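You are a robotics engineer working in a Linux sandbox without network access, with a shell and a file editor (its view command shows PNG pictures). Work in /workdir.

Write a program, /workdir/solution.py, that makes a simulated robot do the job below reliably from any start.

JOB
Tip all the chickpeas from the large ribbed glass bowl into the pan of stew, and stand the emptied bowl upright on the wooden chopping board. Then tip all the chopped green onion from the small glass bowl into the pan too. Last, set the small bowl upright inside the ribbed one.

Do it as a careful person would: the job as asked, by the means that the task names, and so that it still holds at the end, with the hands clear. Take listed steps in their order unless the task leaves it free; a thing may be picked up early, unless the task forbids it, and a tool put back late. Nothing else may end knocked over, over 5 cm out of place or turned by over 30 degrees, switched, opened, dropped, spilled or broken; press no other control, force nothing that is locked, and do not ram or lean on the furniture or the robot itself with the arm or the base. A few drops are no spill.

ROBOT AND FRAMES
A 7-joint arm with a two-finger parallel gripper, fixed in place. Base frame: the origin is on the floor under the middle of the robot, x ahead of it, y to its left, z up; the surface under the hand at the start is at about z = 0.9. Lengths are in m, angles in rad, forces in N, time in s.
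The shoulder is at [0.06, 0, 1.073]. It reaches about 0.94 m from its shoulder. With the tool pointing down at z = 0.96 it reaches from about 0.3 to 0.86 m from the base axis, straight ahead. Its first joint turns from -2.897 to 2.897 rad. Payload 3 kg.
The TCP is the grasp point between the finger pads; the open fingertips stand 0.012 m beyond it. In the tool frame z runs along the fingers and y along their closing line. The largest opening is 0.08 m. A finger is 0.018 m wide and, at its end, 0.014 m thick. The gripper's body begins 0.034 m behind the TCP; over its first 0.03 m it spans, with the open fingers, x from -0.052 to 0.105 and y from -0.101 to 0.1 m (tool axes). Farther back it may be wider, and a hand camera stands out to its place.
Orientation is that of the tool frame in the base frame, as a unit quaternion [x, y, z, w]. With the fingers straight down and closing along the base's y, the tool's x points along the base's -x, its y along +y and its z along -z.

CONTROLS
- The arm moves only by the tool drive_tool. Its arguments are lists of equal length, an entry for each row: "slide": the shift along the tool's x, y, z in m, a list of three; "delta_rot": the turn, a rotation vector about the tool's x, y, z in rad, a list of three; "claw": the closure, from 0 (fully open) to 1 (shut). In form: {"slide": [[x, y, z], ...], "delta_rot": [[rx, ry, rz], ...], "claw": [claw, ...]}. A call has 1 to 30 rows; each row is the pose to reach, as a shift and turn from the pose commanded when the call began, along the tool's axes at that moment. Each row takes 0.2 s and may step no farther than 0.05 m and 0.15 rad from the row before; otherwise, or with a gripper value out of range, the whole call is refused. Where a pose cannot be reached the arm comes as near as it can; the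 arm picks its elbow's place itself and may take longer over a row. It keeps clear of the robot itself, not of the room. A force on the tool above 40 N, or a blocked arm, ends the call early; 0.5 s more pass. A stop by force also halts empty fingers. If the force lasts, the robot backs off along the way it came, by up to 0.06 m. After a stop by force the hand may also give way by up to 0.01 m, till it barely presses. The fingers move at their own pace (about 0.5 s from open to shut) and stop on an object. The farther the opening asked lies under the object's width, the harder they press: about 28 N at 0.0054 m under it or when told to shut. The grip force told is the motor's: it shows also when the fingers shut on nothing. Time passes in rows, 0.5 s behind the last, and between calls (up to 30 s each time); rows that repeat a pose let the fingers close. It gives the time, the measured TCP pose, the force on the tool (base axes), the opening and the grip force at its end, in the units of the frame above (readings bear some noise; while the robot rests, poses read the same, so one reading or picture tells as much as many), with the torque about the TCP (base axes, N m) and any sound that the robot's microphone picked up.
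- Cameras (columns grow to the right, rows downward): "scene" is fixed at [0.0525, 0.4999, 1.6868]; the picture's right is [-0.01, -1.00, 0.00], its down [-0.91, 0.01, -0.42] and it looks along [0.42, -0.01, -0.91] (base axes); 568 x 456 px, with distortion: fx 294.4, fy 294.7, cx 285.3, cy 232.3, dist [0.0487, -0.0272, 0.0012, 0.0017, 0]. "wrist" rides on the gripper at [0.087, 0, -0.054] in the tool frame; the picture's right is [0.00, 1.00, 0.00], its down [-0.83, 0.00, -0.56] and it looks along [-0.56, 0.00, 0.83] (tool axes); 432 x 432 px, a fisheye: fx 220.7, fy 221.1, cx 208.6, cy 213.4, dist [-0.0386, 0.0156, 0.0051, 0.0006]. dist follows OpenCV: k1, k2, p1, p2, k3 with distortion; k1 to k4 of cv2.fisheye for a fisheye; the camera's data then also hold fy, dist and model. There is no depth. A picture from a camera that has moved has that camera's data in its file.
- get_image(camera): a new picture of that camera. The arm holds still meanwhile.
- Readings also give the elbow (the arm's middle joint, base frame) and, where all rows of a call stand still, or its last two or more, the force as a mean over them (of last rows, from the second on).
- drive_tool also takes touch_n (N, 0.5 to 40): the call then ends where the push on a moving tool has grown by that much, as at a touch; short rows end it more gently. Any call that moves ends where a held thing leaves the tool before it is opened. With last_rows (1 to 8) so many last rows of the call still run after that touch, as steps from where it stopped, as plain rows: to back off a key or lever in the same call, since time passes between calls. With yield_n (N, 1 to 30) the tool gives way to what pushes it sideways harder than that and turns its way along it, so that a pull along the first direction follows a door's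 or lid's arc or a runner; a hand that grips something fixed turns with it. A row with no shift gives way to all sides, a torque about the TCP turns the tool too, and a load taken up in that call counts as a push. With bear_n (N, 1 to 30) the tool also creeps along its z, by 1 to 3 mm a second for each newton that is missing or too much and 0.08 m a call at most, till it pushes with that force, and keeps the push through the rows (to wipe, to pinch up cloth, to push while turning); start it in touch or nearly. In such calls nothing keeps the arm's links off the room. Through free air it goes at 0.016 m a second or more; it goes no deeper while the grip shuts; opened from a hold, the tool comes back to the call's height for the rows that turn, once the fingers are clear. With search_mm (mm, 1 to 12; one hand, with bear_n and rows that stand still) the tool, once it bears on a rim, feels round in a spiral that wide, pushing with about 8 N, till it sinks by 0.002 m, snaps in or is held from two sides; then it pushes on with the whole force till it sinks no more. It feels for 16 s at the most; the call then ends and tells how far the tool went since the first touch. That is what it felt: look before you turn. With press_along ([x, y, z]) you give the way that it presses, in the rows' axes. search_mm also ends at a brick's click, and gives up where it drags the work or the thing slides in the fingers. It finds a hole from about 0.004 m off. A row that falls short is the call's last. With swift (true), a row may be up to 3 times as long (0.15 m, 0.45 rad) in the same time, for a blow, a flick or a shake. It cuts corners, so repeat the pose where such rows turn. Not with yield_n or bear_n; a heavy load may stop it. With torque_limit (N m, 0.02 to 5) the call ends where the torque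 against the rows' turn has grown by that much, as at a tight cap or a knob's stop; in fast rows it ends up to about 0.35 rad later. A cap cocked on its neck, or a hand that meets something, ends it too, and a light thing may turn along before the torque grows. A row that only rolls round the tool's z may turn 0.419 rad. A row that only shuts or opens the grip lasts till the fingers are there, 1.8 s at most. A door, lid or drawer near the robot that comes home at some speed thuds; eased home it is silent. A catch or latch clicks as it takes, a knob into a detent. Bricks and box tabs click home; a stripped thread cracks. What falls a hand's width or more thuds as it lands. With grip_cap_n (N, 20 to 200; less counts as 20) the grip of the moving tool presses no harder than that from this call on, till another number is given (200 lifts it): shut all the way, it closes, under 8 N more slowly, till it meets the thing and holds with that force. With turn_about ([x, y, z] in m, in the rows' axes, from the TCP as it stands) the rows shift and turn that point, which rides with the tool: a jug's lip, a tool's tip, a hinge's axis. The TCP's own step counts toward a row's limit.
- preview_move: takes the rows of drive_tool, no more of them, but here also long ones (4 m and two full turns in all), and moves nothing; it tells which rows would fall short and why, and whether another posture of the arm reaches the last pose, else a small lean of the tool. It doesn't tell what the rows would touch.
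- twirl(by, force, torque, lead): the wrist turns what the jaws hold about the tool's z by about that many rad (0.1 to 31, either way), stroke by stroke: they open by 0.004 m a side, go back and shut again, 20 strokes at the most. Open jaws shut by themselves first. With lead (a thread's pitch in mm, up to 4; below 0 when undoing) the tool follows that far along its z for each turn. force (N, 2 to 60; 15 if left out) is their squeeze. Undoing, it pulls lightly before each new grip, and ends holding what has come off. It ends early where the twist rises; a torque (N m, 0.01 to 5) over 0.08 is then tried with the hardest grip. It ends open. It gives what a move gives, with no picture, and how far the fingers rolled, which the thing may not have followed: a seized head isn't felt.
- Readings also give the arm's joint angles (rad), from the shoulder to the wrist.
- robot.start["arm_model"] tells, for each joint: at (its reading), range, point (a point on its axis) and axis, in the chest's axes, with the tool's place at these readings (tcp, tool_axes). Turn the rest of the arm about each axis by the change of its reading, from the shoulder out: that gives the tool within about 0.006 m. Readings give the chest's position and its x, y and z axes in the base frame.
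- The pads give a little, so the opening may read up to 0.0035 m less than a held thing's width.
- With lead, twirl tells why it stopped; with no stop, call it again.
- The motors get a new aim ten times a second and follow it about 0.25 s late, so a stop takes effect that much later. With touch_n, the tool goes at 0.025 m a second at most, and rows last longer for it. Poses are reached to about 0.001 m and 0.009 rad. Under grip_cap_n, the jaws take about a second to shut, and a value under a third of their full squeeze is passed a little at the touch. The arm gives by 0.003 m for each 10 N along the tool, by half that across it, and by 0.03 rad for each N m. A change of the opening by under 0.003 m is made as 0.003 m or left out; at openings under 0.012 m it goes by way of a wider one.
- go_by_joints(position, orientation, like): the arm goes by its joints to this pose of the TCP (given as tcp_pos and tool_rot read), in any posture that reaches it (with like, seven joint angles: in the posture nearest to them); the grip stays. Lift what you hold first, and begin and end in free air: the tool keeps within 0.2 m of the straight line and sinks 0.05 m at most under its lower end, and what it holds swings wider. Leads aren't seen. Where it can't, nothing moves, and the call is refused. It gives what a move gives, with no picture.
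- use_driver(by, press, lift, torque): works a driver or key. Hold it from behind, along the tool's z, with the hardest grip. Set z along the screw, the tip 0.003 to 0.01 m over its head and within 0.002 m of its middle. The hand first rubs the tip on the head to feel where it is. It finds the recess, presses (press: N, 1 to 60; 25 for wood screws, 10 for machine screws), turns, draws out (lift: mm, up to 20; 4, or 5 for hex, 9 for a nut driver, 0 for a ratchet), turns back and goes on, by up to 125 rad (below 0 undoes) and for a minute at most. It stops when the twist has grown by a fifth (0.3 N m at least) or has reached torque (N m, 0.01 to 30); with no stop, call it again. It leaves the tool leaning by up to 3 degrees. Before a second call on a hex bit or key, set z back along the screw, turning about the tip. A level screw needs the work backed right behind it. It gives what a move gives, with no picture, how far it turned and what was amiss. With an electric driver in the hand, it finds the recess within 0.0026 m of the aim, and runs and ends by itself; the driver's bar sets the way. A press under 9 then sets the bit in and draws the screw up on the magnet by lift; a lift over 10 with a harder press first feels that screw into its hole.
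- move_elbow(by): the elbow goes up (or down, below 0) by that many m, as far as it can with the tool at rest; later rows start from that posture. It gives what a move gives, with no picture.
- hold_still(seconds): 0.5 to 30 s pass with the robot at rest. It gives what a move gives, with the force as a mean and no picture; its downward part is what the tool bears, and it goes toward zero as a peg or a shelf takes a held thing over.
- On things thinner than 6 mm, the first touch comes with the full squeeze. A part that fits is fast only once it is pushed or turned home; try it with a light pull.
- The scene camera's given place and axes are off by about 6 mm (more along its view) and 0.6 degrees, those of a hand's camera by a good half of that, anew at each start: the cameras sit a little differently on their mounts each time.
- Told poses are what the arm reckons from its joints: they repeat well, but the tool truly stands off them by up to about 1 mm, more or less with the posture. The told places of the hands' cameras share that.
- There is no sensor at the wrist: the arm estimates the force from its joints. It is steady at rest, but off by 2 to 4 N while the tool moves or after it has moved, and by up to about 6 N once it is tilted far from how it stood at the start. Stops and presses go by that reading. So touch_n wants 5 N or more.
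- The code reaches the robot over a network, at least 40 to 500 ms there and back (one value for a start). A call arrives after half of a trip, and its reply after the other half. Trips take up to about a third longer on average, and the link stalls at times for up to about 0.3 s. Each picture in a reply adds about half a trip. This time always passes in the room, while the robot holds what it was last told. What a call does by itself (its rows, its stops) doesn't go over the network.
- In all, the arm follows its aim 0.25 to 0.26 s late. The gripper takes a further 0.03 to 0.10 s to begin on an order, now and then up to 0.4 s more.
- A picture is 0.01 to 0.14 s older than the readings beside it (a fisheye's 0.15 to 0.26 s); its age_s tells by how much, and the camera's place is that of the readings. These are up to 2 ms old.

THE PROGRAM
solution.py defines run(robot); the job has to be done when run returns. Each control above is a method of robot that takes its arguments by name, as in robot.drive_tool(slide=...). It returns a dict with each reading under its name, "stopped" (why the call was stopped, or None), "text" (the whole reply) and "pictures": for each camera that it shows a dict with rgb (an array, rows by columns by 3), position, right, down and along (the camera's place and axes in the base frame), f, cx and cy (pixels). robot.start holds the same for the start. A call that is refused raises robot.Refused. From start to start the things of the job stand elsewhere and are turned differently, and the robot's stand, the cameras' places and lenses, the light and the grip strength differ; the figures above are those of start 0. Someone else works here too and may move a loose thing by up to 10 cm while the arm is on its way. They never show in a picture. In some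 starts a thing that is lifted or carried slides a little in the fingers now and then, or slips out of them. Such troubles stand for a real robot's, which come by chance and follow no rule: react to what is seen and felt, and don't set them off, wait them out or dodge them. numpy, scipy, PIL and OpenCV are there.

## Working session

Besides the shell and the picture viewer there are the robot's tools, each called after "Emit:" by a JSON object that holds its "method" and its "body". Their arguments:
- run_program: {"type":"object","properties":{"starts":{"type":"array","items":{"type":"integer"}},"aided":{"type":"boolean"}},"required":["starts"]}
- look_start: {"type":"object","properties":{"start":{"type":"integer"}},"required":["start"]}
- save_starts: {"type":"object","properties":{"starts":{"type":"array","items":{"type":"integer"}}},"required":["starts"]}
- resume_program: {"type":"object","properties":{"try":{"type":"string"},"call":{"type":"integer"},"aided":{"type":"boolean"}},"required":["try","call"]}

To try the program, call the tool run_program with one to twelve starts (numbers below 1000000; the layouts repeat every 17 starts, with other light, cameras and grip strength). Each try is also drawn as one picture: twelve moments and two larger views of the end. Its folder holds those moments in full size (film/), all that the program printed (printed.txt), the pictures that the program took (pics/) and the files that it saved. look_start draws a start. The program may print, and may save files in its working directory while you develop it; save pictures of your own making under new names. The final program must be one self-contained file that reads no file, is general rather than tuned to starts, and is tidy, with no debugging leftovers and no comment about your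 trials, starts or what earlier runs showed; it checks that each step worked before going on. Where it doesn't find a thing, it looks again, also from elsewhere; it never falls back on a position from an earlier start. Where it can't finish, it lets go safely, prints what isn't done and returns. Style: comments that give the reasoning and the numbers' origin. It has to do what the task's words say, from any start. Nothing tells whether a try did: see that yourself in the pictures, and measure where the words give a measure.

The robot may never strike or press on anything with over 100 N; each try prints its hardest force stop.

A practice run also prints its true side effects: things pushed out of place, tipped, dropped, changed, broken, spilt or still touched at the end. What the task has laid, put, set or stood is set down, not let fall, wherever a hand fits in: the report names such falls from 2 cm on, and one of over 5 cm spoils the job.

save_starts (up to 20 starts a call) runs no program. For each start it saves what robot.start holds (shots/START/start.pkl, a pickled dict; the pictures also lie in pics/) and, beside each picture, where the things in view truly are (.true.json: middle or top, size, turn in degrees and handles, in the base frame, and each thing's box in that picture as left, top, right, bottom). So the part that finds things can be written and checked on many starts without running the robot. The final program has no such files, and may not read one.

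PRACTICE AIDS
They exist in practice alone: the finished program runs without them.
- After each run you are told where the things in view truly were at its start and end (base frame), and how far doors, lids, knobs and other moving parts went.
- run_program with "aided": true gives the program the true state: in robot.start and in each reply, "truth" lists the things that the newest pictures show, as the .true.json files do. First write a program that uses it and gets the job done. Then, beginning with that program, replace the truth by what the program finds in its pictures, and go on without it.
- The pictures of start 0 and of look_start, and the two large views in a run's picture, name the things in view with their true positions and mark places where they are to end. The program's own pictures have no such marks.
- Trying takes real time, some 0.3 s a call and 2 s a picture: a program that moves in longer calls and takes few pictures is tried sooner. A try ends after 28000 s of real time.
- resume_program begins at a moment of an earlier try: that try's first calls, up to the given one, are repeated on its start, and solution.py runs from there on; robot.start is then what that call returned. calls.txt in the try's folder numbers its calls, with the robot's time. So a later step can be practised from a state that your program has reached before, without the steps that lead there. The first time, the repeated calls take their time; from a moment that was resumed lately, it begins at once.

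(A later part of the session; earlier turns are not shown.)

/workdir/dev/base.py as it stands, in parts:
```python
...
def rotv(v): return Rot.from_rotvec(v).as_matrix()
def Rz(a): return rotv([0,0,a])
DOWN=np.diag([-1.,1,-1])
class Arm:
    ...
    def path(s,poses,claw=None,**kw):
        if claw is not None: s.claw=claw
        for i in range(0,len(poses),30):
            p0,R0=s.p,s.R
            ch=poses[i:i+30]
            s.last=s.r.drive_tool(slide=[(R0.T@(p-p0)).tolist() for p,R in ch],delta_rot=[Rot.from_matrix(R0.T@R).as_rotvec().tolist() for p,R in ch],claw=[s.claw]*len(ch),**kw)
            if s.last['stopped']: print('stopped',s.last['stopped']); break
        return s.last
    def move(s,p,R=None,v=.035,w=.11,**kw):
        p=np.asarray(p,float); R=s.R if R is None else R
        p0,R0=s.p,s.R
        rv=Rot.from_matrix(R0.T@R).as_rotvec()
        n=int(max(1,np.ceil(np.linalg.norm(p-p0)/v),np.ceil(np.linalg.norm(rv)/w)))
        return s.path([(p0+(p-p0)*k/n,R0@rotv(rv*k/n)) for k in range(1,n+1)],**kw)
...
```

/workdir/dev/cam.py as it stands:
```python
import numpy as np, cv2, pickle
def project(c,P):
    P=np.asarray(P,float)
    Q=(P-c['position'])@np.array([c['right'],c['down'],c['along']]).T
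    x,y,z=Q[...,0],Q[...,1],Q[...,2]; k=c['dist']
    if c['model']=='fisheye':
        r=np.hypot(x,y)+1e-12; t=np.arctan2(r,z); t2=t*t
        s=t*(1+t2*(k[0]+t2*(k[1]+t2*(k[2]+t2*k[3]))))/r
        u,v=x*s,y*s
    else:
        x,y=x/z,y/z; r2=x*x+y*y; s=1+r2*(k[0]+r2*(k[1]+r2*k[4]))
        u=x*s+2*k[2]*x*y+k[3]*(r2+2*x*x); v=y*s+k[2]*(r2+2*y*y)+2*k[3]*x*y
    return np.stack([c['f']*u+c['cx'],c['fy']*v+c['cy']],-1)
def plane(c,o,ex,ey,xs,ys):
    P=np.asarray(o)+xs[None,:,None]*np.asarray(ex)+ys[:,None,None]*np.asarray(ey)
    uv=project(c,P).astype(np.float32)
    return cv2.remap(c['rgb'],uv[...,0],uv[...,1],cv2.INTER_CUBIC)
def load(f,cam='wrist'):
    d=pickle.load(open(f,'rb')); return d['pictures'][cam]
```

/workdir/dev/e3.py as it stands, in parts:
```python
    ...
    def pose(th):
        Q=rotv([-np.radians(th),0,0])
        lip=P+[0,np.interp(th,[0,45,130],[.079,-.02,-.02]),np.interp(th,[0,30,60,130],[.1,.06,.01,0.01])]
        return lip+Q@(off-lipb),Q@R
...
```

```bash
cd /workdir && cat > dev/e4.py <<'EOF'
def run(robot):
    a=Arm(robot); log=[]
    rng=np.random.default_rng(1)
    for k in range(45):
        az=rng.uniform(-.7,.5); r=rng.uniform(.45,.7)
        p=np.array([r*np.cos(az),r*np.sin(az),rng.uniform(1.2,1.35)])
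        t=rng.uniform(0,1.0 if k%3 else 1.5); d=az+rng.uniform(-1.6,1.6)
        R=rotv(t*np.array([np.sin(d),-np.cos(d),0]))@Rz(az+rng.uniform(-1.2,1.8))@DOWN
        p0,R0,q0=a.p,a.R,a.last['joint angles']
        pv=robot.preview_move(slide=[(R0.T@(p-p0)).tolist()],delta_rot=[Rot.from_matrix(R0.T@R).as_rotvec().tolist()],claw=[0])
        if k<2 or 'short' in pv['text']: print(k,pv['text'])
        if 'would fall short: row' in pv['text']: continue
        a.move(p,R); a.last=robot.hold_still(seconds=.5)
        log.append((p0,R0,q0,p,R,a.last['joint angles'],a.p,a.R))
    pickle.dump((robot.start['arm_model'],log),open('log.pkl','wb'))
EOF
cat dev/base.py dev/e4.py > solution.py
```

```text
(no output)
```

Emit:
{"method": "run_program", "body": {"starts": [2]}}

```text
start 2: the program ran to its end; ended at 219 s after 135 calls; force stops 0; side effects: none; picture: runs/005_start2/film.png
truly, at the start (base frame, m): ribbed glass bowl middle [0.791, -0.264, 0.963], turned 6.0 degrees; saute pan middle [0.68, 0.345, 0.966], turned -11.0 degrees; bamboo chopping board middle [0.573, -0.172, 0.911], turned -4.0 degrees; small glass bowl middle [0.477, -0.211, 0.946], turned -4.0 degrees; chickpea bowl top [0.791, -0.264, 0.928], turned 6.0 degrees
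truly, at the end (base frame, m): ribbed glass bowl middle [0.791, -0.264, 0.963], turned 6.0 degrees; saute pan middle [0.68, 0.345, 0.966], turned -11.0 degrees; bamboo chopping board middle [0.573, -0.172, 0.911], turned -4.0 degrees; small glass bowl middle [0.477, -0.211, 0.946], turned -4.0 degrees; chickpea bowl top [0.791, -0.264, 0.928], turned 6.0 degrees
0 every row is in reach
1 every row is in reach
```

```bash
cd /workdir && cat > dev/fitik.py <<'EOF'
import sys; sys.path.insert(0,'dev')
from base import *
np.set_printoptions(precision=3,suppress=True,linewidth=150)
m,log=pickle.load(open('runs/005_start2/log.pkl','rb'))
print(m)
at=np.array(m['at']); pt=np.array(m['point'])+[0,0,1.073]; ax=np.array(m['axis']); ax/=np.linalg.norm(ax,axis=1)[:,None]
tcp=np.array(m['tcp'])+[0,0,1.073]; TA=np.array(m['tool_axes']).T
lim=np.array(m['range'])
def fk(q):
    R=np.eye(3); t=np.zeros(3); P=[];A=[]
    for i in range(7):
        P.append(R@pt[i]+t); A.append(R@ax[i])
        Q=rotv(ax[i]*(q[i]-at[i])); t=t+R@(pt[i]-Q@pt[i]); R=R@Q
    p=R@tcp+t; P=np.array(P);A=np.array(A)
    return p,R@TA,np.r_[np.cross(A,p-P).T,A.T],P
def sim(q,p0,R0,p,R,n=30):
    q=np.array(q); rv=Rot.from_matrix(R0.T@R).as_rotvec()
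    for k in range(1,n+1):
        pp,RR=p0+(p-p0)*k/n,R0@rotv(rv*k/n)
        for it in range(2):
            a,B,J,_=fk(q); e=np.r_[pp-a,Rot.from_matrix(RR@B.T).as_rotvec()]
            q=q+J.T@np.linalg.solve(J@J.T+1e-5*np.eye(6),e)
    return q
if __name__=='__main__':
  for p0,R0,q0,p,R,q1,p1,R1 in log:
    q=sim(q0,p0,R0,p,R); _,_,J,_=fk(q1); nv=np.linalg.svd(J)[2][-1]; nv*=np.sign(nv[0])
    print(np.array(q1),'err %.1f'%(1e3*np.linalg.norm(fk(q1)[0]-p1)),'null dev %.3f'%((q1-q)@nv), 'mid pull %.2f'%((lim.mean(1)-q1)@nv), 'move %.2f'%np.linalg.norm(np.array(q1)-q0))
EOF
python3 dev/fitik.py
```

```text
{'at': [0.307, -0.41277, 0.08622, 1.82963, 0.03508, 1.72316, 0.39095], 'range': [[-2.86234, 2.86234], [-1.72788, 1.72788], [-2.86234, 2.86234], [0.10472, 3.03687], [-2.86234, 2.86234], [-0.57596, 3.12414], [-3.64774, 2.07694]], 'point': [[0.06, 0.0, 0.0], [0.06, 0.0, 0.0], [-0.0608, -0.0383, 0.2895], [0.0088, -0.0088, 0.3224], [0.347, 0.1339, 0.4623], [0.347, 0.1339, 0.4623], [0.4283, 0.1674, 0.3553]], 'axis': [[0.0, 0.0, 1.0], [-0.3021, 0.9533, 0.0], [-0.3824, -0.1212, 0.916], [-0.3762, 0.9259, -0.0345], [0.9137, 0.3769, 0.1519], [-0.3814, 0.9244, 0.0002], [0.0001, 0.0003, -1.0]], 'slides': [False, False, False, False, False, False, False], 'tcp': [0.4284, 0.1675, 0.2553], 'tool_axes': [[-1.0, -0.0002, -0.0001], [-0.0002, 1.0, 0.0003], [0.0001, 0.0003, -1.0]]}
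[-0.204 -0.122  0.211  2.157 -1.876  0.714  1.45 ] err 0.3 null dev -0.023 mid pull 0.33 move 2.50
[ 0.307 -0.188  0.012  1.747  0.017  1.562 -0.38 ] err 0.9 null dev -0.014 mid pull -0.26 move 2.85
[-0.021 -0.01  -0.18   1.707 -0.445  1.328  0.173] err 0.2 null dev -0.019 mid pull -0.12 move 0.87
[ 0.182 -0.616 -0.485  2.086 -0.387  1.213 -1.499] err 0.5 null dev 0.038 mid pull -0.36 move 1.86
[ 0.557 -0.002  0.033  1.574 -0.264  1.477 -1.562] err 0.6 null dev -0.040 mid pull -0.37 move 1.07
[ 0.335 -0.885 -0.38   2.499 -0.112  0.733 -1.447] err 0.5 null dev 0.043 mid pull -0.17 move 1.56
[ 0.105 -0.166 -0.761  1.714 -0.075  1.461 -1.36 ] err 0.6 null dev -0.010 mid pull -0.52 move 1.37
[ 0.265 -0.602 -0.185  2.157 -0.14   1.066 -0.951] err 0.8 null dev -0.024 mid pull -0.30 move 1.04
[-0.103 -0.091 -0.272  1.77  -0.791  1.187 -0.859] err 0.6 null dev -0.023 mid pull -0.16 move 1.00
[-0.106 -0.681 -0.653  2.274  0.916  1.3   -0.632] err 0.2 null dev 0.080 mid pull -0.11 move 1.93
[-0.347 -0.653 -0.276  2.239  0.536  1.342  0.068] err 0.5 null dev 0.002 mid pull -0.04 move 0.92
[-0.471 -0.201  0.216  1.887 -0.927  1.276  0.147] err 1.2 null dev 0.018 mid pull 0.31 move 1.65
[ 0.234 -0.185  0.154  1.728  0.045  1.562 -1.539] err 0.5 null dev 0.026 mid pull 0.01 move 2.10
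[0.162 0.113 0.105 1.389 0.182 1.485 0.534] err 0.7 null dev 0.005 mid pull 0.02 move 2.13
[ 0.162 -0.51   0.15   1.958  0.005  1.538  0.253] err 0.4 null dev -0.046 mid pull -0.30 move 0.91
[ 0.145 -0.379  0.003  1.983 -0.003  1.532 -0.045] err 0.5 null dev 0.001 mid pull -0.26 move 0.36
[-0.035 -0.393 -0.588  2.173  0.25   0.689 -0.326] err 0.7 null dev -0.022 mid pull -0.43 move 1.13
[ 0.105 -0.206  0.225  1.761  0.098  1.243  0.59 ] err 0.8 null dev -0.012 mid pull -0.07 move 1.43
[ 0.382 -0.37   0.171  2.042 -0.016  1.388 -1.038] err 0.5 null dev 0.000 mid pull -0.11 move 1.69
[ 0.08  -0.634 -0.01   2.309  0.25   1.127 -0.309] err 0.2 null dev 0.007 mid pull -0.15 move 0.97
[-0.072 -0.073  0.091  1.658 -0.07   1.199  0.133] err 0.9 null dev -0.001 mid pull 0.07 move 1.04
[-0.311 -0.578 -0.185  2.307 -0.447  1.068 -0.297] err 0.3 null dev 0.002 mid pull -0.18 move 1.07
[ 0.834 -0.284 -0.316  2.018  0.175  0.668 -1.618] err 0.8 null dev -0.017 mid pull -0.57 move 1.95
[-0.169 -0.33   0.384  2.142 -0.332  1.058  1.016] err 0.7 null dev -0.014 mid pull -0.04 move 2.98
[ 0.37  -0.288 -0.44   2.431  0.066 -0.178  0.639] err 0.8 null dev 0.029 mid pull 0.90 move 1.70
[ 0.4   -0.297  0.344  2.086 -0.766  1.325 -0.529] err 0.4 null dev 0.036 mid pull -0.23 move 2.25
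[ 0.12  -0.654 -0.52   2.442 -1.056  0.691 -1.038] err 0.8 null dev 0.013 mid pull -0.58 move 1.35
[ 0.606 -0.258 -0.442  1.932 -0.349  1.044 -1.398] err 0.5 null dev -0.018 mid pull -0.70 move 1.19
[ 0.134  0.152 -0.766  1.396  0.312  1.342 -0.124] err 0.8 null dev -0.067 mid pull -0.67 move 1.71
[ 0.33  -0.162 -0.719  1.913  0.391  1.407  0.129] err 0.4 null dev 0.093 mid pull -0.76 move 0.69
[ 0.49  -0.009  0.157  1.974 -1.19   1.862  0.813] err 0.6 null dev -0.050 mid pull -0.25 move 2.00
[ 1.1   -0.565 -0.525  2.046  0.197  1.201 -0.635] err 0.8 null dev 0.052 mid pull -1.08 move 2.37
[ 0.417 -0.206 -0.621  2.042 -0.403  0.895  0.009] err 1.0 null dev -0.029 mid pull -0.89 move 1.21
[ 0.386 -0.834 -0.81   2.145 -0.197  1.182 -0.396] err 0.4 null dev 0.024 mid pull -0.97 move 0.85
[ 0.63  -0.047 -0.328  1.62   0.22   1.396  0.393] err 0.5 null dev -0.052 mid pull -0.70 move 1.42
[ 0.461 -0.258 -1.052  1.963 -0.241  0.539 -0.534] err 0.3 null dev 0.071 mid pull -0.97 move 1.59
[ 0.175 -0.588 -0.424  2.164 -1.084  1.545 -1.141] err 0.3 null dev -0.012 mid pull -0.75 move 1.65
[-0.028 -0.408 -0.37   2.257 -0.862  0.913  1.328] err 0.8 null dev 0.014 mid pull -0.76 move 2.57
[ 0.307 -0.948 -0.714  2.395 -0.906  1.141 -1.1  ] err 0.4 null dev -0.014 mid pull -0.92 move 2.55
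[ 0.531  0.094 -0.41   1.695  1.272  1.663  0.717] err 0.3 null dev -0.079 mid pull -0.74 move 3.17
[ 0.07  -0.515 -0.463  2.288 -0.812  1.079  0.901] err 0.4 null dev 0.070 mid pull -0.93 move 2.38
[ 0.171 -0.867 -0.449  2.358 -0.244  0.953  1.283] err 0.4 null dev -0.009 mid pull -1.39 move 0.79
[ 0.208  0.014 -0.215  1.721 -0.571  1.508  1.197] err 0.8 null dev -0.041 mid pull -0.28 move 1.29
[ 0.031 -0.567 -0.328  2.334 -1.018  0.859  1.77 ] err 0.2 null dev 0.033 mid pull -0.94 move 1.31
[ 1.192 -1.26  -0.897  2.695 -0.49   0.632  0.567] err 0.4 null dev 0.012 mid pull -1.77 move 2.01
```

```bash
cd /workdir && python3 - <<'EOF'
import sys; sys.path.insert(0,'dev')
from cam import *
np.set_printoptions(precision=3,suppress=True,linewidth=150)
def ray(c,uv):
    K=np.array([[c['f'],0,c['cx']],[0,c['fy'],c['cy']],[0,0,1]])
    x=cv2.undistortPoints(np.array([[uv]],float),K,np.array(c['dist']))[0,0]
    return c['right']*x[0]+c['down']*x[1]+c['along']
obs={3:((313,149),(327,0)),6:((339,207),(378,25)),10:((150,279),(84,99)),7:((402,263),(568,190)),15:((378,292),(520,114)),2:((129,322),(0,205)),1:((44,412),(0,378)),16:((342,196),(387,0)),8:((296,237),(302,102))}
A=[];b=[]
for s,(u0,u1) in obs.items():
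    c=load(f'shots/{s}/start.pkl','scene'); r0,r1=ray(c,u0),ray(c,u1); n=np.cross(r0,r1); n/=np.linalg.norm(n)
    print(s,[c['position']+r0*(z-c['position'][2])/r0[2] for z in (.74,)], n, n@c['position'])
    A.append(n);b.append(n@c['position'])
A=np.array(A);b=np.array(b)
for z in (.76,1.0,1.3,1.6):
    x=np.linalg.lstsq(A[:,:2],b-A[:,2]*z,rcond=None)[0]; print(z,x,A[:,:2]@x+A[:,2]*z-b)
EOF
```

```text
3 [array([-0.167,  0.185,  0.74 ])] [-0.675  0.737  0.043] 0.2805074483443771
6 [array([-0.16 ,  0.193,  0.74 ])] [-0.664  0.747  0.033] 0.2746007916593488
10 [array([-0.189,  0.171,  0.74 ])] [ 0.843  0.534 -0.065] -0.11626784033337124
7 [array([-0.158,  0.15 ,  0.74 ])] [-0.64   0.768 -0.027] 0.19678869809355684
15 [array([-0.153,  0.192,  0.74 ])] [-0.938  0.344  0.037] 0.23666636213789863
2 [array([-0.169,  0.167,  0.74 ])] [ 0.951  0.311 -0.004] -0.11133744248806146
1 [array([-0.151,  0.169,  0.74 ])] [ 0.963  0.27  -0.022] -0.11586348279269683
16 [array([-0.178,  0.183,  0.74 ])] [-0.664  0.747  0.045] 0.288267045351427
8 [array([-0.168,  0.171,  0.74 ])] [-0.923  0.385  0.018] 0.23449355565875363
0.76 [-0.168  0.171] [-0.009 -0.01   0.017  0.022  0.008  0.002 -0.016 -0.014  0.   ]
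1.0 [-0.16   0.172] [-0.003 -0.007  0.008  0.011  0.01   0.008 -0.014 -0.008 -0.003]
1.3 [-0.15   0.172] [ 0.003 -0.003 -0.003 -0.003  0.012  0.017 -0.011 -0.001 -0.006]
1.6 [-0.141  0.173] [ 0.01   0.001 -0.013 -0.016  0.014  0.025 -0.008  0.007 -0.009]
```

View /workdir/runs/004_start4/film.png

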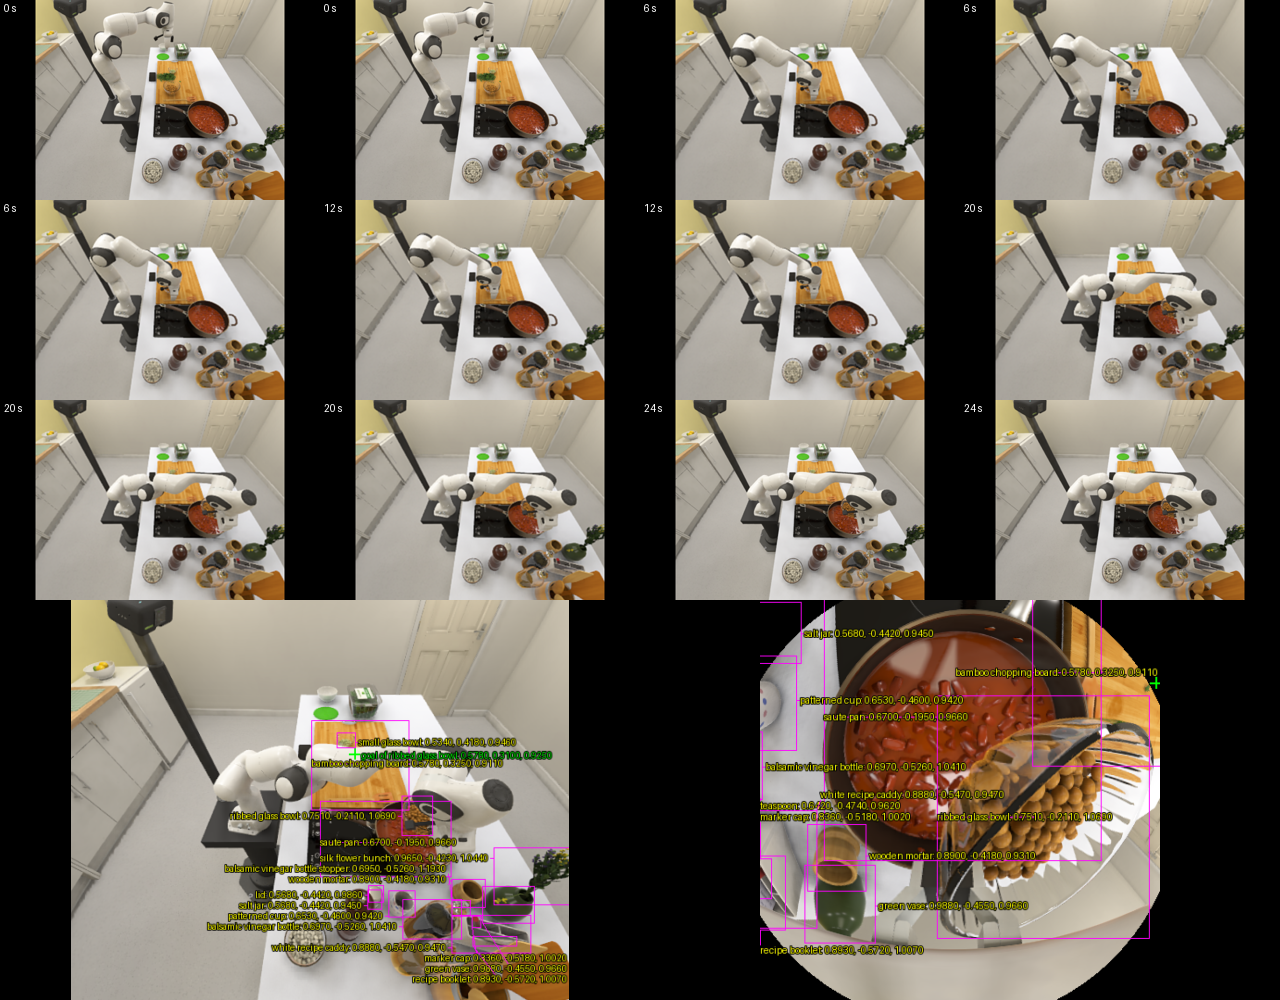

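```bash
cd /workdir && cat > dev/p0_head.py <<'EOF'
from dataclasses import dataclass

import cv2
import numpy as np
from scipy import ndimage
from scipy.spatial.transform import Rotation

UP = np.array([0.0, 0.0, 1.0])
DOWN = np.diag([-1.0, 1.0, -1.0])  # the tool's axes, fingers straight down

# Heights and sizes of the things, in m.
COUNTER_Z = 0.900
BOARD_Z = 0.922
BOARD_SIZE = (0.751, 0.457)
PAN_RADIUS = 0.148
PAN_RIM_Z = 0.985
STEW_Z = 0.94


@dataclass(frozen=True)
class Bowl:
    """A bowl's shape, and how it is pinched: both are wider than the jaws open."""
    name: str
    outline: tuple      # (radius, depth under the rim) of the outside, rim first
    lean: float         # the wall's lean where the pads sit
    grip_radius: float  # middle of the wall at the TCP
    grip_depth: float   # TCP under the rim
    gap: float          # opening with which the fingers straddle the wall
    pour_tilt: float

    @property
    def radius(self):
        return self.outline[0][0]

    @property
    def height(self):
        return self.outline[-1][1]


RIBBED = Bowl("ribbed bowl", ((0.079, 0.0), (0.070, 0.030), (0.060, 0.052), (0.046, 0.070), (0.030, 0.081)),
              np.radians(17), 0.0725, 0.016, 0.030, np.radians(112))
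SMALL = Bowl("small bowl", ((0.052, 0.0), (0.051, 0.010), (0.043, 0.024), (0.036, 0.036), (0.025, 0.047)),
             np.radians(15), 0.0475, 0.006, 0.026, np.radians(125))


class Trouble(Exception):
    """A step did not work; the message says which."""


# ---------------------------------------------------------------- geometry

def turn(vector):
    """Rotation matrices for rotation vectors of any batch shape."""
    vector = np.asarray(vector, float)
    return Rotation.from_rotvec(vector.reshape(-1, 3)).as_matrix().reshape(vector.shape + (3,))


def turn_vector(matrix):
    return Rotation.from_matrix(matrix.reshape(-1, 3, 3)).as_rotvec().reshape(matrix.shape[:-1])


def about_z(angle):
    return turn(np.asarray(angle, float)[..., None] * UP)


def heading(angle):
    angle = np.asarray(angle, float)
    return np.stack([np.cos(angle), np.sin(angle), 0 * angle], -1)


def apply(matrix, vector):
    return (matrix @ np.asarray(vector, float)[..., None])[..., 0]


def transposed(matrix):
    return np.swapaxes(matrix, -1, -2)


def wrapped(angle, middle=0.0):
    return (angle - middle + np.pi) % (2 * np.pi) - np.pi + middle


def at_height(point, z):
    return np.array([point[0], point[1], z])


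def combinations(*choices):
    return [c.ravel() for c in np.meshgrid(*choices, indexing="ij")]


def grip_in_bowl(bowl, hand):
    """Tool pose in the bowl's frame (origin mid-rim, x towards the grip); hand = +-1 is the camera's side."""
    s, c = np.sin(bowl.lean), np.cos(bowl.lean)
    z = np.array([-s, 0.0, -c])
    y = hand * np.array([c, 0.0, -s])
    return np.array([bowl.grip_radius, 0.0, -bowl.grip_depth]), np.column_stack([np.cross(y, z), y, z])


def rings(outline, count=12):
    """Points round a bowl, in its frame."""
    around = heading(np.arange(count) * 2 * np.pi / count)
    return np.concatenate([radius * around - depth * UP for radius, depth in outline])
EOF
cat > dev/p1_plan.py <<'EOF'


# ---------------------------------------------------------------- planning

SHOULDER_XY = np.array([0.06, 0.0, 0.0])
POLE_XY = np.array([-0.16, 0.172])  # the camera pole on the robot's own stand
TALL_Z = 1.25                       # over the tallest kitchen things (bottles, 0.335 m)
ROLL_MIDDLE = -np.pi / 4            # middle of the last joint's range
UNFIT = 1000.0                      # the cost from which a plan must not be run

# Corners of the gripper's body and of the hand camera, in the tool's frame.
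HAND_POINTS = np.array(
    [(x, y, z) for x in (-0.03, 0.03) for y in (-0.101, -0.05, 0.0, 0.05, 0.101) for z in (-0.034, -0.10)]
    + [(x, y, z) for x, z in ((0.07, -0.034), (0.105, -0.034), (0.125, -0.08), (-0.052, -0.05))
       for y in (-0.025, 0.025)])


class Path:
    """A batch of tool paths: positions (candidates, steps, 3) and rotations (candidates, steps, 3, 3)."""

    def __init__(self, p, R):
        shape = np.broadcast_shapes(p.shape[:-1], R.shape[:-2])
        self.p, self.R = np.broadcast_to(p, shape + (3,)), np.broadcast_to(R, shape + (3, 3))

    def __add__(self, other):
        return Path(np.concatenate([self.p, other.p], -2), np.concatenate([self.R, other.R], -3))

    def __getitem__(self, index):
        return Path(self.p[index], self.R[index])

    @property
    def end(self):
        return self.p[..., -1, :], self.R[..., -1, :, :]


def straight(start, goal, steps=4):
    s = np.arange(1, steps + 1)[:, None] / steps
    (p0, R0), (p1, R1) = start, goal
    swing = turn_vector(transposed(R0) @ R1)
    return Path(p0[..., None, :] + s * (p1 - p0)[..., None, :], R0[..., None, :, :] @ turn(s * swing[..., None, :]))


def sweep(start, goal, steps=14):
    """An arc round the shoulder.  The tool's yaw goes the way that the last joint allows, and apart
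    from its lean, so a bowl that is level at both ends is level all the way."""
    def split(p, R):
        x, y = p[..., 0] - SHOULDER_XY[0], p[..., 1]
        azimuth, M = np.arctan2(y, x), R @ DOWN
        yaw = np.arctan2(M[..., 1, 0] - M[..., 0, 1], M[..., 0, 0] + M[..., 1, 1])
        values = azimuth, np.hypot(x, y), p[..., 2], wrapped(azimuth - yaw, ROLL_MIDDLE)
        return np.stack(np.broadcast_arrays(*values), -1), turn_vector(about_z(-yaw) @ M)

    s = np.arange(1, steps + 1)[:, None] / steps
    polar, lean = (a[..., None, :] + s * (b - a)[..., None, :] for a, b in zip(split(*start), split(*goal)))
    azimuth, reach, z, roll = np.moveaxis(polar, -1, 0)
    return Path(SHOULDER_XY + reach[..., None] * heading(azimuth) + z[..., None] * UP,
                about_z(azimuth - roll) @ turn(lean) @ DOWN)


class Kinematics:
    """The arm's model.  Rows are tracked with least joint motion, which `follow` reproduces."""

    def __init__(self, start):
        model, chest = start["arm_model"], np.array(start["chest position"])
        self.at, self.range = np.array(model["at"]), np.array(model["range"])
        self.points, self.tcp = np.array(model["point"]) + chest, np.array(model["tcp"]) + chest
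        self.axes = np.array(model["axis"]) / np.linalg.norm(model["axis"], axis=1)[:, None]
        self.tool = np.array(model["tool_axes"]).T

    def forward(self, q):
        R, t = np.tile(np.eye(3), (len(q), 1, 1)), np.zeros((len(q), 3))
        points, axes = [], []
        for i in range(7):
            points.append(R @ self.points[i] + t)
            axes.append(R @ self.axes[i])
            R = R @ turn((q[:, i] - self.at[i])[:, None] * self.axes[i])
            t = points[-1] - R @ self.points[i]
        return R @ self.tcp + t, R @ self.tool, np.stack(points, 1), np.stack(axes, 1)

    def follow(self, q, path):
        """Joint angles, joint points and axes, and the miss in m, at each step of each path."""
        q = np.broadcast_to(q, (len(path.p), 7))
        p, R, points, axes = self.forward(q)
        trace = []
        for k in range(path.p.shape[1]):
            for _ in range(3):
                error = np.hstack([path.p[:, k] - p, turn_vector(path.R[:, k] @ transposed(R))])
                Jt = np.concatenate([np.cross(axes, p[:, None] - points), axes], 2)
                step = apply(Jt, np.linalg.solve(transposed(Jt) @ Jt + 2e-4 * np.eye(6), error[..., None])[..., 0])
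                q = q + step / np.maximum(1, np.abs(step).max(1, keepdims=True) / 0.5)
                p, R, points, axes = self.forward(q)
            trace.append((q, points, axes, np.linalg.norm(path.p[:, k] - p, axis=1)))
        return [np.stack(column, 1) for column in zip(*trace)]


CELL = 0.01
GRID = np.arange(-1.2, 1.2, CELL)
GRID_XY = np.stack(np.meshgrid(GRID, GRID, indexing="ij"), -1)


def disc(centre, radius):
    return np.linalg.norm(GRID_XY - np.asarray(centre)[:2], axis=-1) <= radius


def cell_values(grid, points):
    index = np.clip(np.rint((points[..., :2] - GRID[0]) / CELL).astype(int), 0, len(GRID) - 1)
    return grid[index[..., 0], index[..., 1]]


class Room:
    """What the arm must keep off.  `top` holds the heights of the things that were seen.  Outside the
    work area (robot, board, pan and what lies between them) anything up to TALL_Z may stand."""
    LINK_RADIUS = 0.065

    def __init__(self, top, work_area):
        self.near_top, self.far_top = (
            cv2.dilate(top, cv2.getStructuringElement(cv2.MORPH_ELLIPSE, (n, n))) for n in (3, 15))
        hull = np.zeros(top.shape, np.uint8)
        cv2.fillConvexPoly(hull, cv2.convexHull(cv2.findNonZero((work_area | disc((0, 0), 0.25)).astype(np.uint8))), 1)
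        self.outside = (ndimage.distance_transform_edt(1 - hull) - ndimage.distance_transform_edt(hull)) * CELL

    def cost(self, hand, links):
        """Cost per candidate of hand points and link centres, each (candidates, steps, n, 3)."""
        cost = 0.0
        for points, radius, top, wish in ((hand, 0.0, self.near_top, 0.02), (links, self.LINK_RADIUS, self.far_top, 0.05)):
            low = points[..., 2] - radius
            clear = (low - cell_values(top, points)).min((1, 2))
            stray = np.minimum(cell_values(self.outside, points) + radius, TALL_Z - low).max((1, 2))
            pole = (np.linalg.norm(points[..., :2] - POLE_XY, axis=-1) - radius).min((1, 2))
            cost = (cost + UNFIT * ((clear < 0) | (pole < 0.04)) + 4 * shortfall(clear, wish) + 4 * shortfall(pole, 0.12)
                    + (np.maximum(stray, 0) / 0.035) ** 2)
        return cost


def shortfall(value, wish):
    """0 where the value is as large as wished, rising to 1 where it is 0."""
    return np.maximum(1 - value / wish, 0) ** 2


def path_cost(arm, room, path, q=None, load=None):
    """How awkward or risky each path is, and the postures in which they end.
    `load` holds points of a carried bowl in the tool's frame."""
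    q = arm.joints if q is None else q
    Q, joints, axes, miss = arm.kinematics.follow(q, path)
    low, high = arm.kinematics.range.T
    low, high = low.copy(), high.copy()
    low[3] = 0.47   # here the elbow is straight
    high[5] = 2.7   # folded further, the hand brings its load against the forearm
    margin = np.minimum(Q - low, high - Q).min(1)
    travel = np.abs(np.diff(Q, axis=1, prepend=np.broadcast_to(q, Q[:, 0].shape)[:, None])).sum((1, 2))
    cost = (UNFIT * ((miss.max(1) > 0.004) | (margin.min(1) < 0.06))
            + 8 * shortfall(margin, 0.5).sum(1) + 0.12 * travel)

    shoulder, elbow, wrist = joints[:, :, 1], joints[:, :, 3], joints[:, :, 5]
    links = [(shoulder + elbow) / 2, elbow + 0.04 * axes[:, :, 3], elbow - 0.04 * axes[:, :, 3]]
    links += [elbow + s * (wrist - elbow) for s in (0.25, 0.5, 0.75, 1.0)]
    links += [wrist + 0.06 * axes[:, :, 5] - back * axes[:, :, 4] for back in (0.0, 0.1)]  # the forearm's side plate
    links += [path.p - back * path.R[..., 2] for back in (0.13, 0.19, 0.25)]
    local = HAND_POINTS if load is None else np.vstack([HAND_POINTS, load])
    hand = path.p[:, :, None] + local @ transposed(path.R)
    return cost + room.cost(hand, np.stack(links, 2)), Q[:, -1]


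def cheapest(cost, what):
    best = int(np.argmin(cost))
    if cost[best] >= UNFIT:
        raise Trouble(f"no safe way to {what}")
    return best


class Hold:
    """A bowl in the fingers: the tool's pose in the bowl's frame."""

    def __init__(self, bowl, hand):
        self.bowl, self.hand = bowl, hand
        self.p, self.R = grip_in_bowl(bowl, hand)

    def tool_pose(self, rim_centre, attitude):
        return rim_centre + apply(attitude, self.p), attitude @ self.R

    def bowl_pose(self, p, R):
        attitude = R @ self.R.T
        return p - apply(attitude, self.p), attitude

    @property
    def load(self):
        return (rings(self.bowl.outline[::2], 8) - self.p) @ self.R


SIDES = np.arange(24) * np.pi / 12  # the sides of a bowl from which it may be held
POUR_STEPS = 12


def carry_height(bowl):
    """Rim height at which the foot passes 0.02 m over the pan's handle and the other bowl."""
    return 1.03 + 0.02 + bowl.height


def pour_paths(hold, pan):
    """Ways to tip the bowl over the pan, from level to its full tilt, and what each costs in itself.

    The food leaves over the rim at least a quarter turn from the fingers.  The lip stays 0.02 m over
    the pan's rim and short of its middle, as the food flies on a little; for a far pan it may also
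    lie up to 0.045 m nearer to the robot."""
    bowl = hold.bowl
    side, lip, nearer = combinations(SIDES, np.radians(np.arange(90, 271, 22.5)), [0.0, 0.025, 0.045])
    flow = heading(side + lip)
    outward = (pan - SHOULDER_XY) * [1, 1, 0]
    landing = at_height(pan, PAN_RIM_Z + 0.02) - nearer[:, None] * outward / np.linalg.norm(outward)
    tilt = np.linspace(0, bowl.pour_tilt, POUR_STEPS)
    radius, depth = np.array(bowl.outline).T
    belly = (np.outer(np.cos(tilt), depth) + np.outer(np.sin(tilt), radius - bowl.radius)).max(1)
    belly[0] = max(belly[0], carry_height(bowl) - PAN_RIM_Z - 0.02)
    ahead = bowl.radius * np.maximum(np.cos(tilt) - np.cos(np.pi / 4), 0) - 0.03
    lip_point = landing[:, None] + ahead[:, None] * flow[:, None] + belly[:, None] * UP
    tipped = turn(tilt[:, None] * np.cross(UP, flow)[:, None])
    rim_centre = lip_point - bowl.radius * apply(tipped, flow[:, None])
    path = Path(*hold.tool_pose(rim_centre, tipped @ about_z(side)[:, None]))
    return path, (nearer / 0.03) ** 2 + 0.5 * np.sin(lip) ** 2


def plan_pour(arm, room, hold, pan, start, q):
    """The carry to the pan and the pour, from a lifted bowl."""
    pour, cost = pour_paths(hold, pan)
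    carry = sweep(start, (pour.p[:, 0], pour.R[:, 0]), 10)
    cost = cost + path_cost(arm, room, carry + pour, q, hold.load)[0]
    best = int(np.argmin(cost))
    return cost[best], carry[best], pour[best]


def backed_off(pose, distance):
    p, R = pose
    return p - distance * R[..., 2], R


def raised(pose, height):
    return pose[0] + height * UP, pose[1]


def plan_grasp(arm, room, bowl, centre, pan):
    """The side and the hand for the pinch, chosen with the pour that has to follow in mind."""
    options = []
    for hand in (1, -1):
        hold = Hold(bowl, hand)
        grasp = hold.tool_pose(centre, about_z(SIDES))
        above = backed_off(grasp, 0.09)
        lifted = raised(grasp, carry_height(bowl) - centre[2])
        path = sweep(arm.pose, above) + straight(above, grasp) + straight(grasp, lifted)
        cost, q = path_cost(arm, room, path)
        best = int(np.argmin(cost))
        later = plan_pour(arm, room, hold, pan, path[best].end, q[best])[0]
        options.append((cost[best] + later, hold, SIDES[best], cost[best], later))
    return options[cheapest([o[0] for o in options], f"take and tip the {bowl.name}")][1:]
EOF
cat > dev/simplan.py <<'EOF'
import sys,pickle,json,time
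exec(open('dev/p0_head.py').read()+open('dev/p1_plan.py').read())
np.set_printoptions(precision=2,suppress=True,linewidth=170)
exec(open('dev/truthworld.py').read())
class FA: pass
for s in (0,1,2,3,4,5,6,7,8,9,10,11):
    st=pickle.load(open(f'shots/{s}/start.pkl','rb')); T=json.load(open(f'shots/{s}/pics/000_scene.true.json'))['things']
    a=FA(); a.kinematics=Kinematics(st)
    W=world(T)
    for bowl in (RIBBED,SMALL):
        c=W[bowl.name]; az=np.arctan2(c[1],c[0]-.06)
        a.joints=np.array([az,-.2,0,1.8,0,1.55,-.785]); p,R,_,_=a.kinematics.forward(a.joints[None]); a.pose=(p[0],R[0])
        room=make_room(W,bowl); t=time.time()
        try: hold,side,c1,c2=plan_grasp(a,room,bowl,c,W['pan'])
        except Trouble as e: print(s,e); continue
        g=hold.tool_pose(c,about_z(side)); ab=backed_off(g,.09); lf=raised(g,carry_height(bowl)-c[2])
        path=sweep(a.pose,ab)+straight(ab,g)+straight(g,lf); _,q=path_cost(a,room,path[None])
        cc,carry,pour=plan_pour(a,room,hold,W['pan'],lf,q[0]); Q=a.kinematics.follow(q[0],(carry+pour)[None])[0][0]
        pc,att=hold.bowl_pose(*pour.end); pc0,att0=hold.bowl_pose(pour.p[0],pour.R[0]); paz=np.arctan2(W['pan'][1],W['pan'][0]-.06)
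        flow=np.arctan2(att[1,2],att[0,2]); sd=np.arctan2(att0[1,0],att0[0,0])
        print(s,bowl.name[:3],hold.hand,'side %4.0f'%np.degrees(wrapped(side-az)),'cost %.1f %.1f'%(c1,c2),'hold %4.0f flow %4.0f'%(np.degrees(wrapped(sd-paz)),np.degrees(wrapped(flow-paz))),'minq4 %.2f'%Q[:,3].min(),Q[-1],(pc-W['pan'])[:2]*100,'%.1fs'%(time.time()-t))
EOF
cat > dev/truthworld.py <<'EOF'
def world(T,W=None):
    W=dict(W or {})
    for x in T:
        if x['name']=='ribbed glass bowl': W['ribbed bowl']=at_height(x['centre'],BOARD_Z+RIBBED.height)
        if x['name']=='small glass bowl': W['small bowl']=at_height(x['centre'],BOARD_Z+SMALL.height)
        if x['name']=='saute pan':
            W['pan']=at_height(np.array(x['centre'])-.088*heading(np.radians(x['yaw'])),PAN_RIM_Z); W['handle']=np.radians(x['yaw'])
        if x['name']=='bamboo chopping board': W['board']=(np.array(x['centre']),np.radians(x['yaw']))
    return W
def make_room(W,held):
    top=np.full(GRID_XY.shape[:2],COUNTER_Z+.01,np.float32)
    c,y=W['board']; L=(GRID_XY-c[:2])@about_z(y)[:2,:2]
    board=(np.abs(L)<=np.array(BOARD_SIZE)/2).all(-1)
    top[board]=BOARD_Z+.005
    top[(L[...,0]>-.07)&(L[...,0]<.06)&(L[...,1]>-.21)&(L[...,1]<-.02)]=.965
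    top[disc(W['pan'],PAN_RADIUS)]=PAN_RIM_Z
    for d in np.arange(.15,.38,.01): top[disc(W['pan']+d*heading(W['handle']),.025)]=1.03
    top[disc(W['pan']-.17*heading(W['handle']),.05)]=.995
    for b in (RIBBED,SMALL):
        if b is not held: top[disc(W[b.name],b.radius)]=W[b.name][2]
    top[disc((0,0),.2)]=.8
    return Room(top,board|disc(W['pan'],.19))
EOF
python3 dev/simplan.py
```

```text
0 rib 1 side   75 cost 0.5 1.2 hold  155 flow  -70 minq4 1.26 [ 0.33  1.    0.89  1.26  0.92  1.74 -1.05] [-0.04  0.  ] 1.1s
0 no safe way to take and tip the small bowl
1 rib 1 side  159 cost 0.3 1.1 hold  154 flow  -71 minq4 1.33 [-0.03  0.82  0.57  1.33  1.16  1.86 -1.16] [-0.04  0.02] 0.9s
1 no safe way to take and tip the small bowl
2 rib 1 side  155 cost 0.3 1.3 hold  161 flow  -64 minq4 1.47 [-0.02  0.68  0.29  1.47  1.23  2.1  -1.26] [-0.04  0.02] 0.9s
2 no safe way to take and tip the small bowl
3 rib -1 side  -69 cost 0.4 3.4 hold -145 flow   80 minq4 0.81 [ 1.4   1.29 -1.06  0.81 -0.73  1.56  0.88] [ 0.02 -0.04] 1.0s
3 no safe way to take and tip the small bowl
4 rib -1 side  -43 cost 0.3 1.4 hold -148 flow   77 minq4 1.38 [ 0.52  0.84 -0.7   1.38 -1.14  1.7   1.16] [-0.02 -0.04] 1.0s
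4 no safe way to take and tip the small bowl
5 rib 1 side  152 cost 0.4 1.2 hold  154 flow  -71 minq4 1.34 [-0.07  0.84  0.62  1.34  1.13  1.84 -1.15] [-0.04  0.02] 1.0s
5 no safe way to take and tip the small bowl
6 rib -1 side  -61 cost 0.3 2.0 hold -153 flow   72 minq4 1.05 [ 1.31  1.06 -0.78  1.05 -0.99  1.75  1.01] [-2.1  -1.38] 0.9s
6 no safe way to take and tip the small bowl
7 rib -1 side  -49 cost 0.3 1.2 hold -152 flow   73 minq4 1.35 [ 0.52  0.82 -0.59  1.35 -1.17  1.81  1.16] [-0.02 -0.04] 0.9s
7 no safe way to take and tip the small bowl
8 rib -1 side  -71 cost 0.3 2.1 hold -145 flow   80 minq4 1.25 [ 1.57  1.03 -0.94  1.25 -0.95  1.52  1.06] [ 0.02 -0.04] 1.0s
8 no safe way to take and tip the small bowl
9 rib -1 side  -60 cost 0.3 3.8 hold -138 flow   87 minq4 0.94 [ 1.38  1.27 -1.17  1.01 -0.69  1.34  0.93] [ 0.02 -0.04] 1.0s
9 no safe way to take and tip the small bowl
10 rib -1 side  -64 cost 0.3 2.6 hold -142 flow   83 minq4 0.93 [ 1.4   1.26 -1.11  0.93 -0.71  1.45  0.91] [ 0.02 -0.04] 1.0s
10 no safe way to take and tip the small bowl
11 rib -1 side  -66 cost 0.3 1.9 hold -156 flow   69 minq4 0.98 [ 1.33  1.08 -0.72  0.98 -1.01  1.85  0.99] [-2.01 -1.51] 1.0s
11 no safe way to take and tip the small bowl
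```

```bash
cd /workdir && python3 - <<'EOF'
s=open('dev/p1_plan.py').read()
s=s.replace("""    path = Path(*hold.tool_pose(rim_centre, tipped @ about_z(side)[:, None]))
    return path, (nearer / 0.03) ** 2 + 0.5 * np.sin(lip) ** 2
""","""    p, R = hold.tool_pose(rim_centre, tipped @ about_z(side)[:, None])
    # Past the level the hand and wrist hang lower than the lip: the bowl rises to keep them over the pan.
    lowest = np.minimum((R[..., 2, :] @ HAND_POINTS.T).min(-1), -0.25 * R[..., 2, 2] - Room.LINK_RADIUS - 0.02)
    rise = np.maximum(PAN_RIM_Z + 0.025 - p[..., 2] - lowest, 0)
    return Path(p + rise[..., None] * UP, R), (nearer / 0.03) ** 2 + 0.5 * np.sin(lip) ** 2 + rise.max(1) / 0.04
""")
open('dev/p1_plan.py','w').write(s)
EOF
python3 dev/simplan.py | grep -v rib
cat > dev/p2_arm.py <<'EOF'


# ---------------------------------------------------------------- moving

class Arm:
    """The robot's controls, with poses in the base frame."""

    def __init__(self, robot):
        self.robot, self.reading = robot, robot.start
        self.kinematics = Kinematics(robot.start)
        self.claw = 0.0

    @property
    def pose(self):
        return np.array(self.reading["tcp_pos"]), Rotation.from_quat(self.reading["tool_rot"]).as_matrix()

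    @property
    def joints(self):
        return np.array(self.reading["joint angles"])

    def rows(self, path):
        p, R = self.pose
        return dict(slide=((path.p - p) @ R).tolist(), delta_rot=turn_vector(R.T @ path.R).tolist(),
                    claw=[self.claw] * len(path.p))

    def paced(self, path, step, swing):
        """The path in rows of at most `step` m and `swing` rad, eased at both ends."""
        p, R = self.pose
        p, R = np.vstack([p, path.p]), np.concatenate([R[None], path.R])
        turns = turn_vector(transposed(R[:-1]) @ R[1:])
        lengths = np.maximum(np.linalg.norm(np.diff(p, axis=0), axis=1) / step, np.linalg.norm(turns, axis=1) / swing)
        marks = np.concatenate([[0], np.cumsum(lengths + 1e-6)])
        count = int(np.ceil(marks[-1])) + 2
        speeds = np.minimum(np.minimum(np.arange(count), np.arange(count)[::-1]) + 1, 3) / 3
        at = np.interp(np.cumsum(speeds) / speeds.sum() * marks[-1], marks, np.arange(len(marks)))
        k = np.minimum(at.astype(int), len(turns) - 1)
        part = (at - k)[:, None]
        return Path(p[k] + part * (p[k + 1] - p[k]), R[k] @ turn(part * turns[k]))

    def go(self, path, step=0.035, swing=0.11, **options):
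        """Drive along a path.  Tells whether the tool got to its end."""
        rows = self.paced(path, step, swing)
        for first in range(0, len(rows.p), 30):
            part = rows[first:first + 30]
            self.reading = self.robot.drive_tool(**self.rows(part), **options)
            (p, R), (goal_p, goal_R) = self.pose, part.end
            if self.reading["stopped"] or np.linalg.norm(p - goal_p) > 0.008 or np.linalg.norm(turn_vector(R.T @ goal_R)) > 0.05:
                return False
        return True

    def set_opening(self, opening):
        self.claw = 1 - opening / 0.08
        self.reading = self.robot.drive_tool(slide=[[0, 0, 0]], delta_rot=[[0, 0, 0]], claw=[self.claw])

    def wait(self, seconds=0.5):
        self.reading = self.robot.hold_still(seconds=seconds)
EOF
cat > dev/e5.py <<'EOF'
import pickle
TN={'ribbed bowl':'ribbed glass bowl','small bowl':'small glass bowl'}
def run(robot):
    a=Arm(robot); W=world(robot.start['truth']); cnt=[0]
    def tr(b,tag,scene=False):
        nonlocal W
        a.wait(); r=robot.get_image(camera='wrist')
        if scene: robot.get_image(camera='scene')
        pickle.dump(dict(r),open(f'snap{cnt[0]:02d}_{tag}.pkl','wb')); cnt[0]+=1
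        t=[x for x in r['truth'] if x['name']==TN[b.name]]; t=t[0] if t else None
        l=a.reading
        if t:
            pc,att=hold.bowl_pose(*a.pose); d=(np.array(t['centre'])-(pc-att[:,2]*b.height/2))@att
        print(tag,t and (t['tilt'],np.round(d*1000).tolist(),t['foot_top_z']),'F',l['force'],'M',l['moment'],l['opening'],l['finger_force'])
        return r['truth']
    def go(path,*x,**k):
        if not a.go(path,*x,**k): print('  NOT THERE',a.reading['stopped'],a.reading['text'].split('\n')[0][:200],[ (k,v) for k,v in a.reading.items() if 'sound' in k or 'short' in k])
    go(straight(a.pose,raised(a.pose,1.36-a.pose[0][2])))
    for b in (RIBBED,SMALL):
        room=make_room(W,b); c=W[b.name]
        hold,side,*_=plan_grasp(a,room,b,c,W['pan'])
        g=hold.tool_pose(c,about_z(side)); ab=backed_off(g,.09); lf=raised(g,carry_height(b)-c[2])
        a.claw=1-b.gap/.08
        go(sweep(a.pose,ab)); W=world(tr(b,'above'),W)
        if np.linalg.norm(W[b.name]-c)>.003:
            print('MOVED',W[b.name]-c); c=W[b.name]; g=hold.tool_pose(c,about_z(side)); ab=backed_off(g,.09); lf=raised(g,carry_height(b)-c[2]); go(straight(a.pose,ab))
        go(straight(a.pose,g),.015); a.set_opening(0); tr(b,'grip')
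        go(straight(a.pose,lf),.015); tr(b,'lift')
        _,carry,pour=plan_pour(a,room,hold,W['pan'],a.pose,a.joints)
        go(carry,.025,.08); tr(b,'over')
        go(pour[1:5],.02,.07); tr(b,'t4')
        for k in range(5,12):
            go(pour[k:k+1],.02,.04); tr(b,'t%d'%k,k==11)
        go(pour[::-1][1:]); tr(b,'back')
        if b is RIBBED:
            go(sweep(a.pose,lf)); go(straight(a.pose,raised(g,.012))); tr(b,'near')
            go(straight(a.pose,raised(g,-.008)),.0015,touch_n=5); tr(b,'down')
            a.set_opening(b.gap); tr(b,'open')
            go(straight(a.pose,backed_off(a.pose,.12))); tr(b,'off')
        else:
            go(sweep(a.pose,lf)); tr(b,'near')
EOF
cat dev/p0_head.py dev/p1_plan.py dev/p2_arm.py dev/truthworld.py dev/e5.py > solution.py
```

```text
0 sma 1 side  105 cost 0.5 3.6 hold  125 flow  -78 minq4 1.09 [ 0.43  1.07  0.87  1.09  1.12  1.78 -0.57] [-0.02  0.  ] 1.1s
1 sma 1 side   57 cost 0.5 4.3 hold  139 flow  -86 minq4 1.61 [-0.51  1.18  1.39  1.61  0.91  1.25 -1.05] [-0.01  0.01] 1.0s
2 sma 1 side   72 cost 0.5 4.2 hold  131 flow  -72 minq4 1.51 [-0.36  0.79  0.79  1.51  1.2   1.95 -0.72] [-2.08 -1.39] 0.9s
3 sma 1 side  122 cost 1.8 6.4 hold -160 flow   87 minq4 0.91 [ 1.39  0.97 -0.75  1.14 -1.49  1.51 -1.71] [ 0.01 -0.01] 1.0s
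4 sma -1 side  -56 cost 0.3 4.6 hold -133 flow   69 minq4 0.94 [ 0.49  1.23 -1.06  0.94 -0.91  1.86  0.42] [-2.4   0.71] 1.0s
5 sma 1 side   84 cost 0.5 4.2 hold  154 flow  -71 minq4 1.27 [-0.28  1.14  1.16  1.27  0.95  1.66 -0.89] [-0.02  0.01] 1.0s
6 sma 1 side  125 cost 0.4 5.5 hold -138 flow   87 minq4 1.19 [ 1.31  0.95 -0.76  1.19 -1.38  1.57 -2.08] [ 0.01 -0.02] 1.0s
7 sma -1 side  -75 cost 0.4 4.6 hold -137 flow   66 minq4 0.90 [ 0.52  1.21 -0.98  0.9  -0.97  1.96  0.41] [-2.44  0.56] 0.9s
8 sma 1 side  119 cost 0.7 5.5 hold -145 flow   80 minq4 1.09 [ 1.34  0.96 -0.59  1.09 -1.44  1.76 -2.16] [ 0.01 -0.02] 1.0s
9 sma 1 side  127 cost 0.4 6.5 hold -153 flow   94 minq4 0.97 [ 1.35  0.99 -0.92  1.21 -1.43  1.32 -1.62] [ 0.01 -0.01] 1.0s
10 sma 1 side  124 cost 0.4 6.2 hold -142 flow   83 minq4 0.94 [ 1.25  1.06 -0.67  0.94 -1.38  1.67 -2.2 ] [-2.   -1.51] 1.0s
11 sma 1 side  122 cost 0.5 5.5 hold -141 flow   84 minq4 1.16 [ 1.32  0.94 -0.67  1.16 -1.42  1.67 -2.11] [ 0.01 -0.02] 0.9s
```

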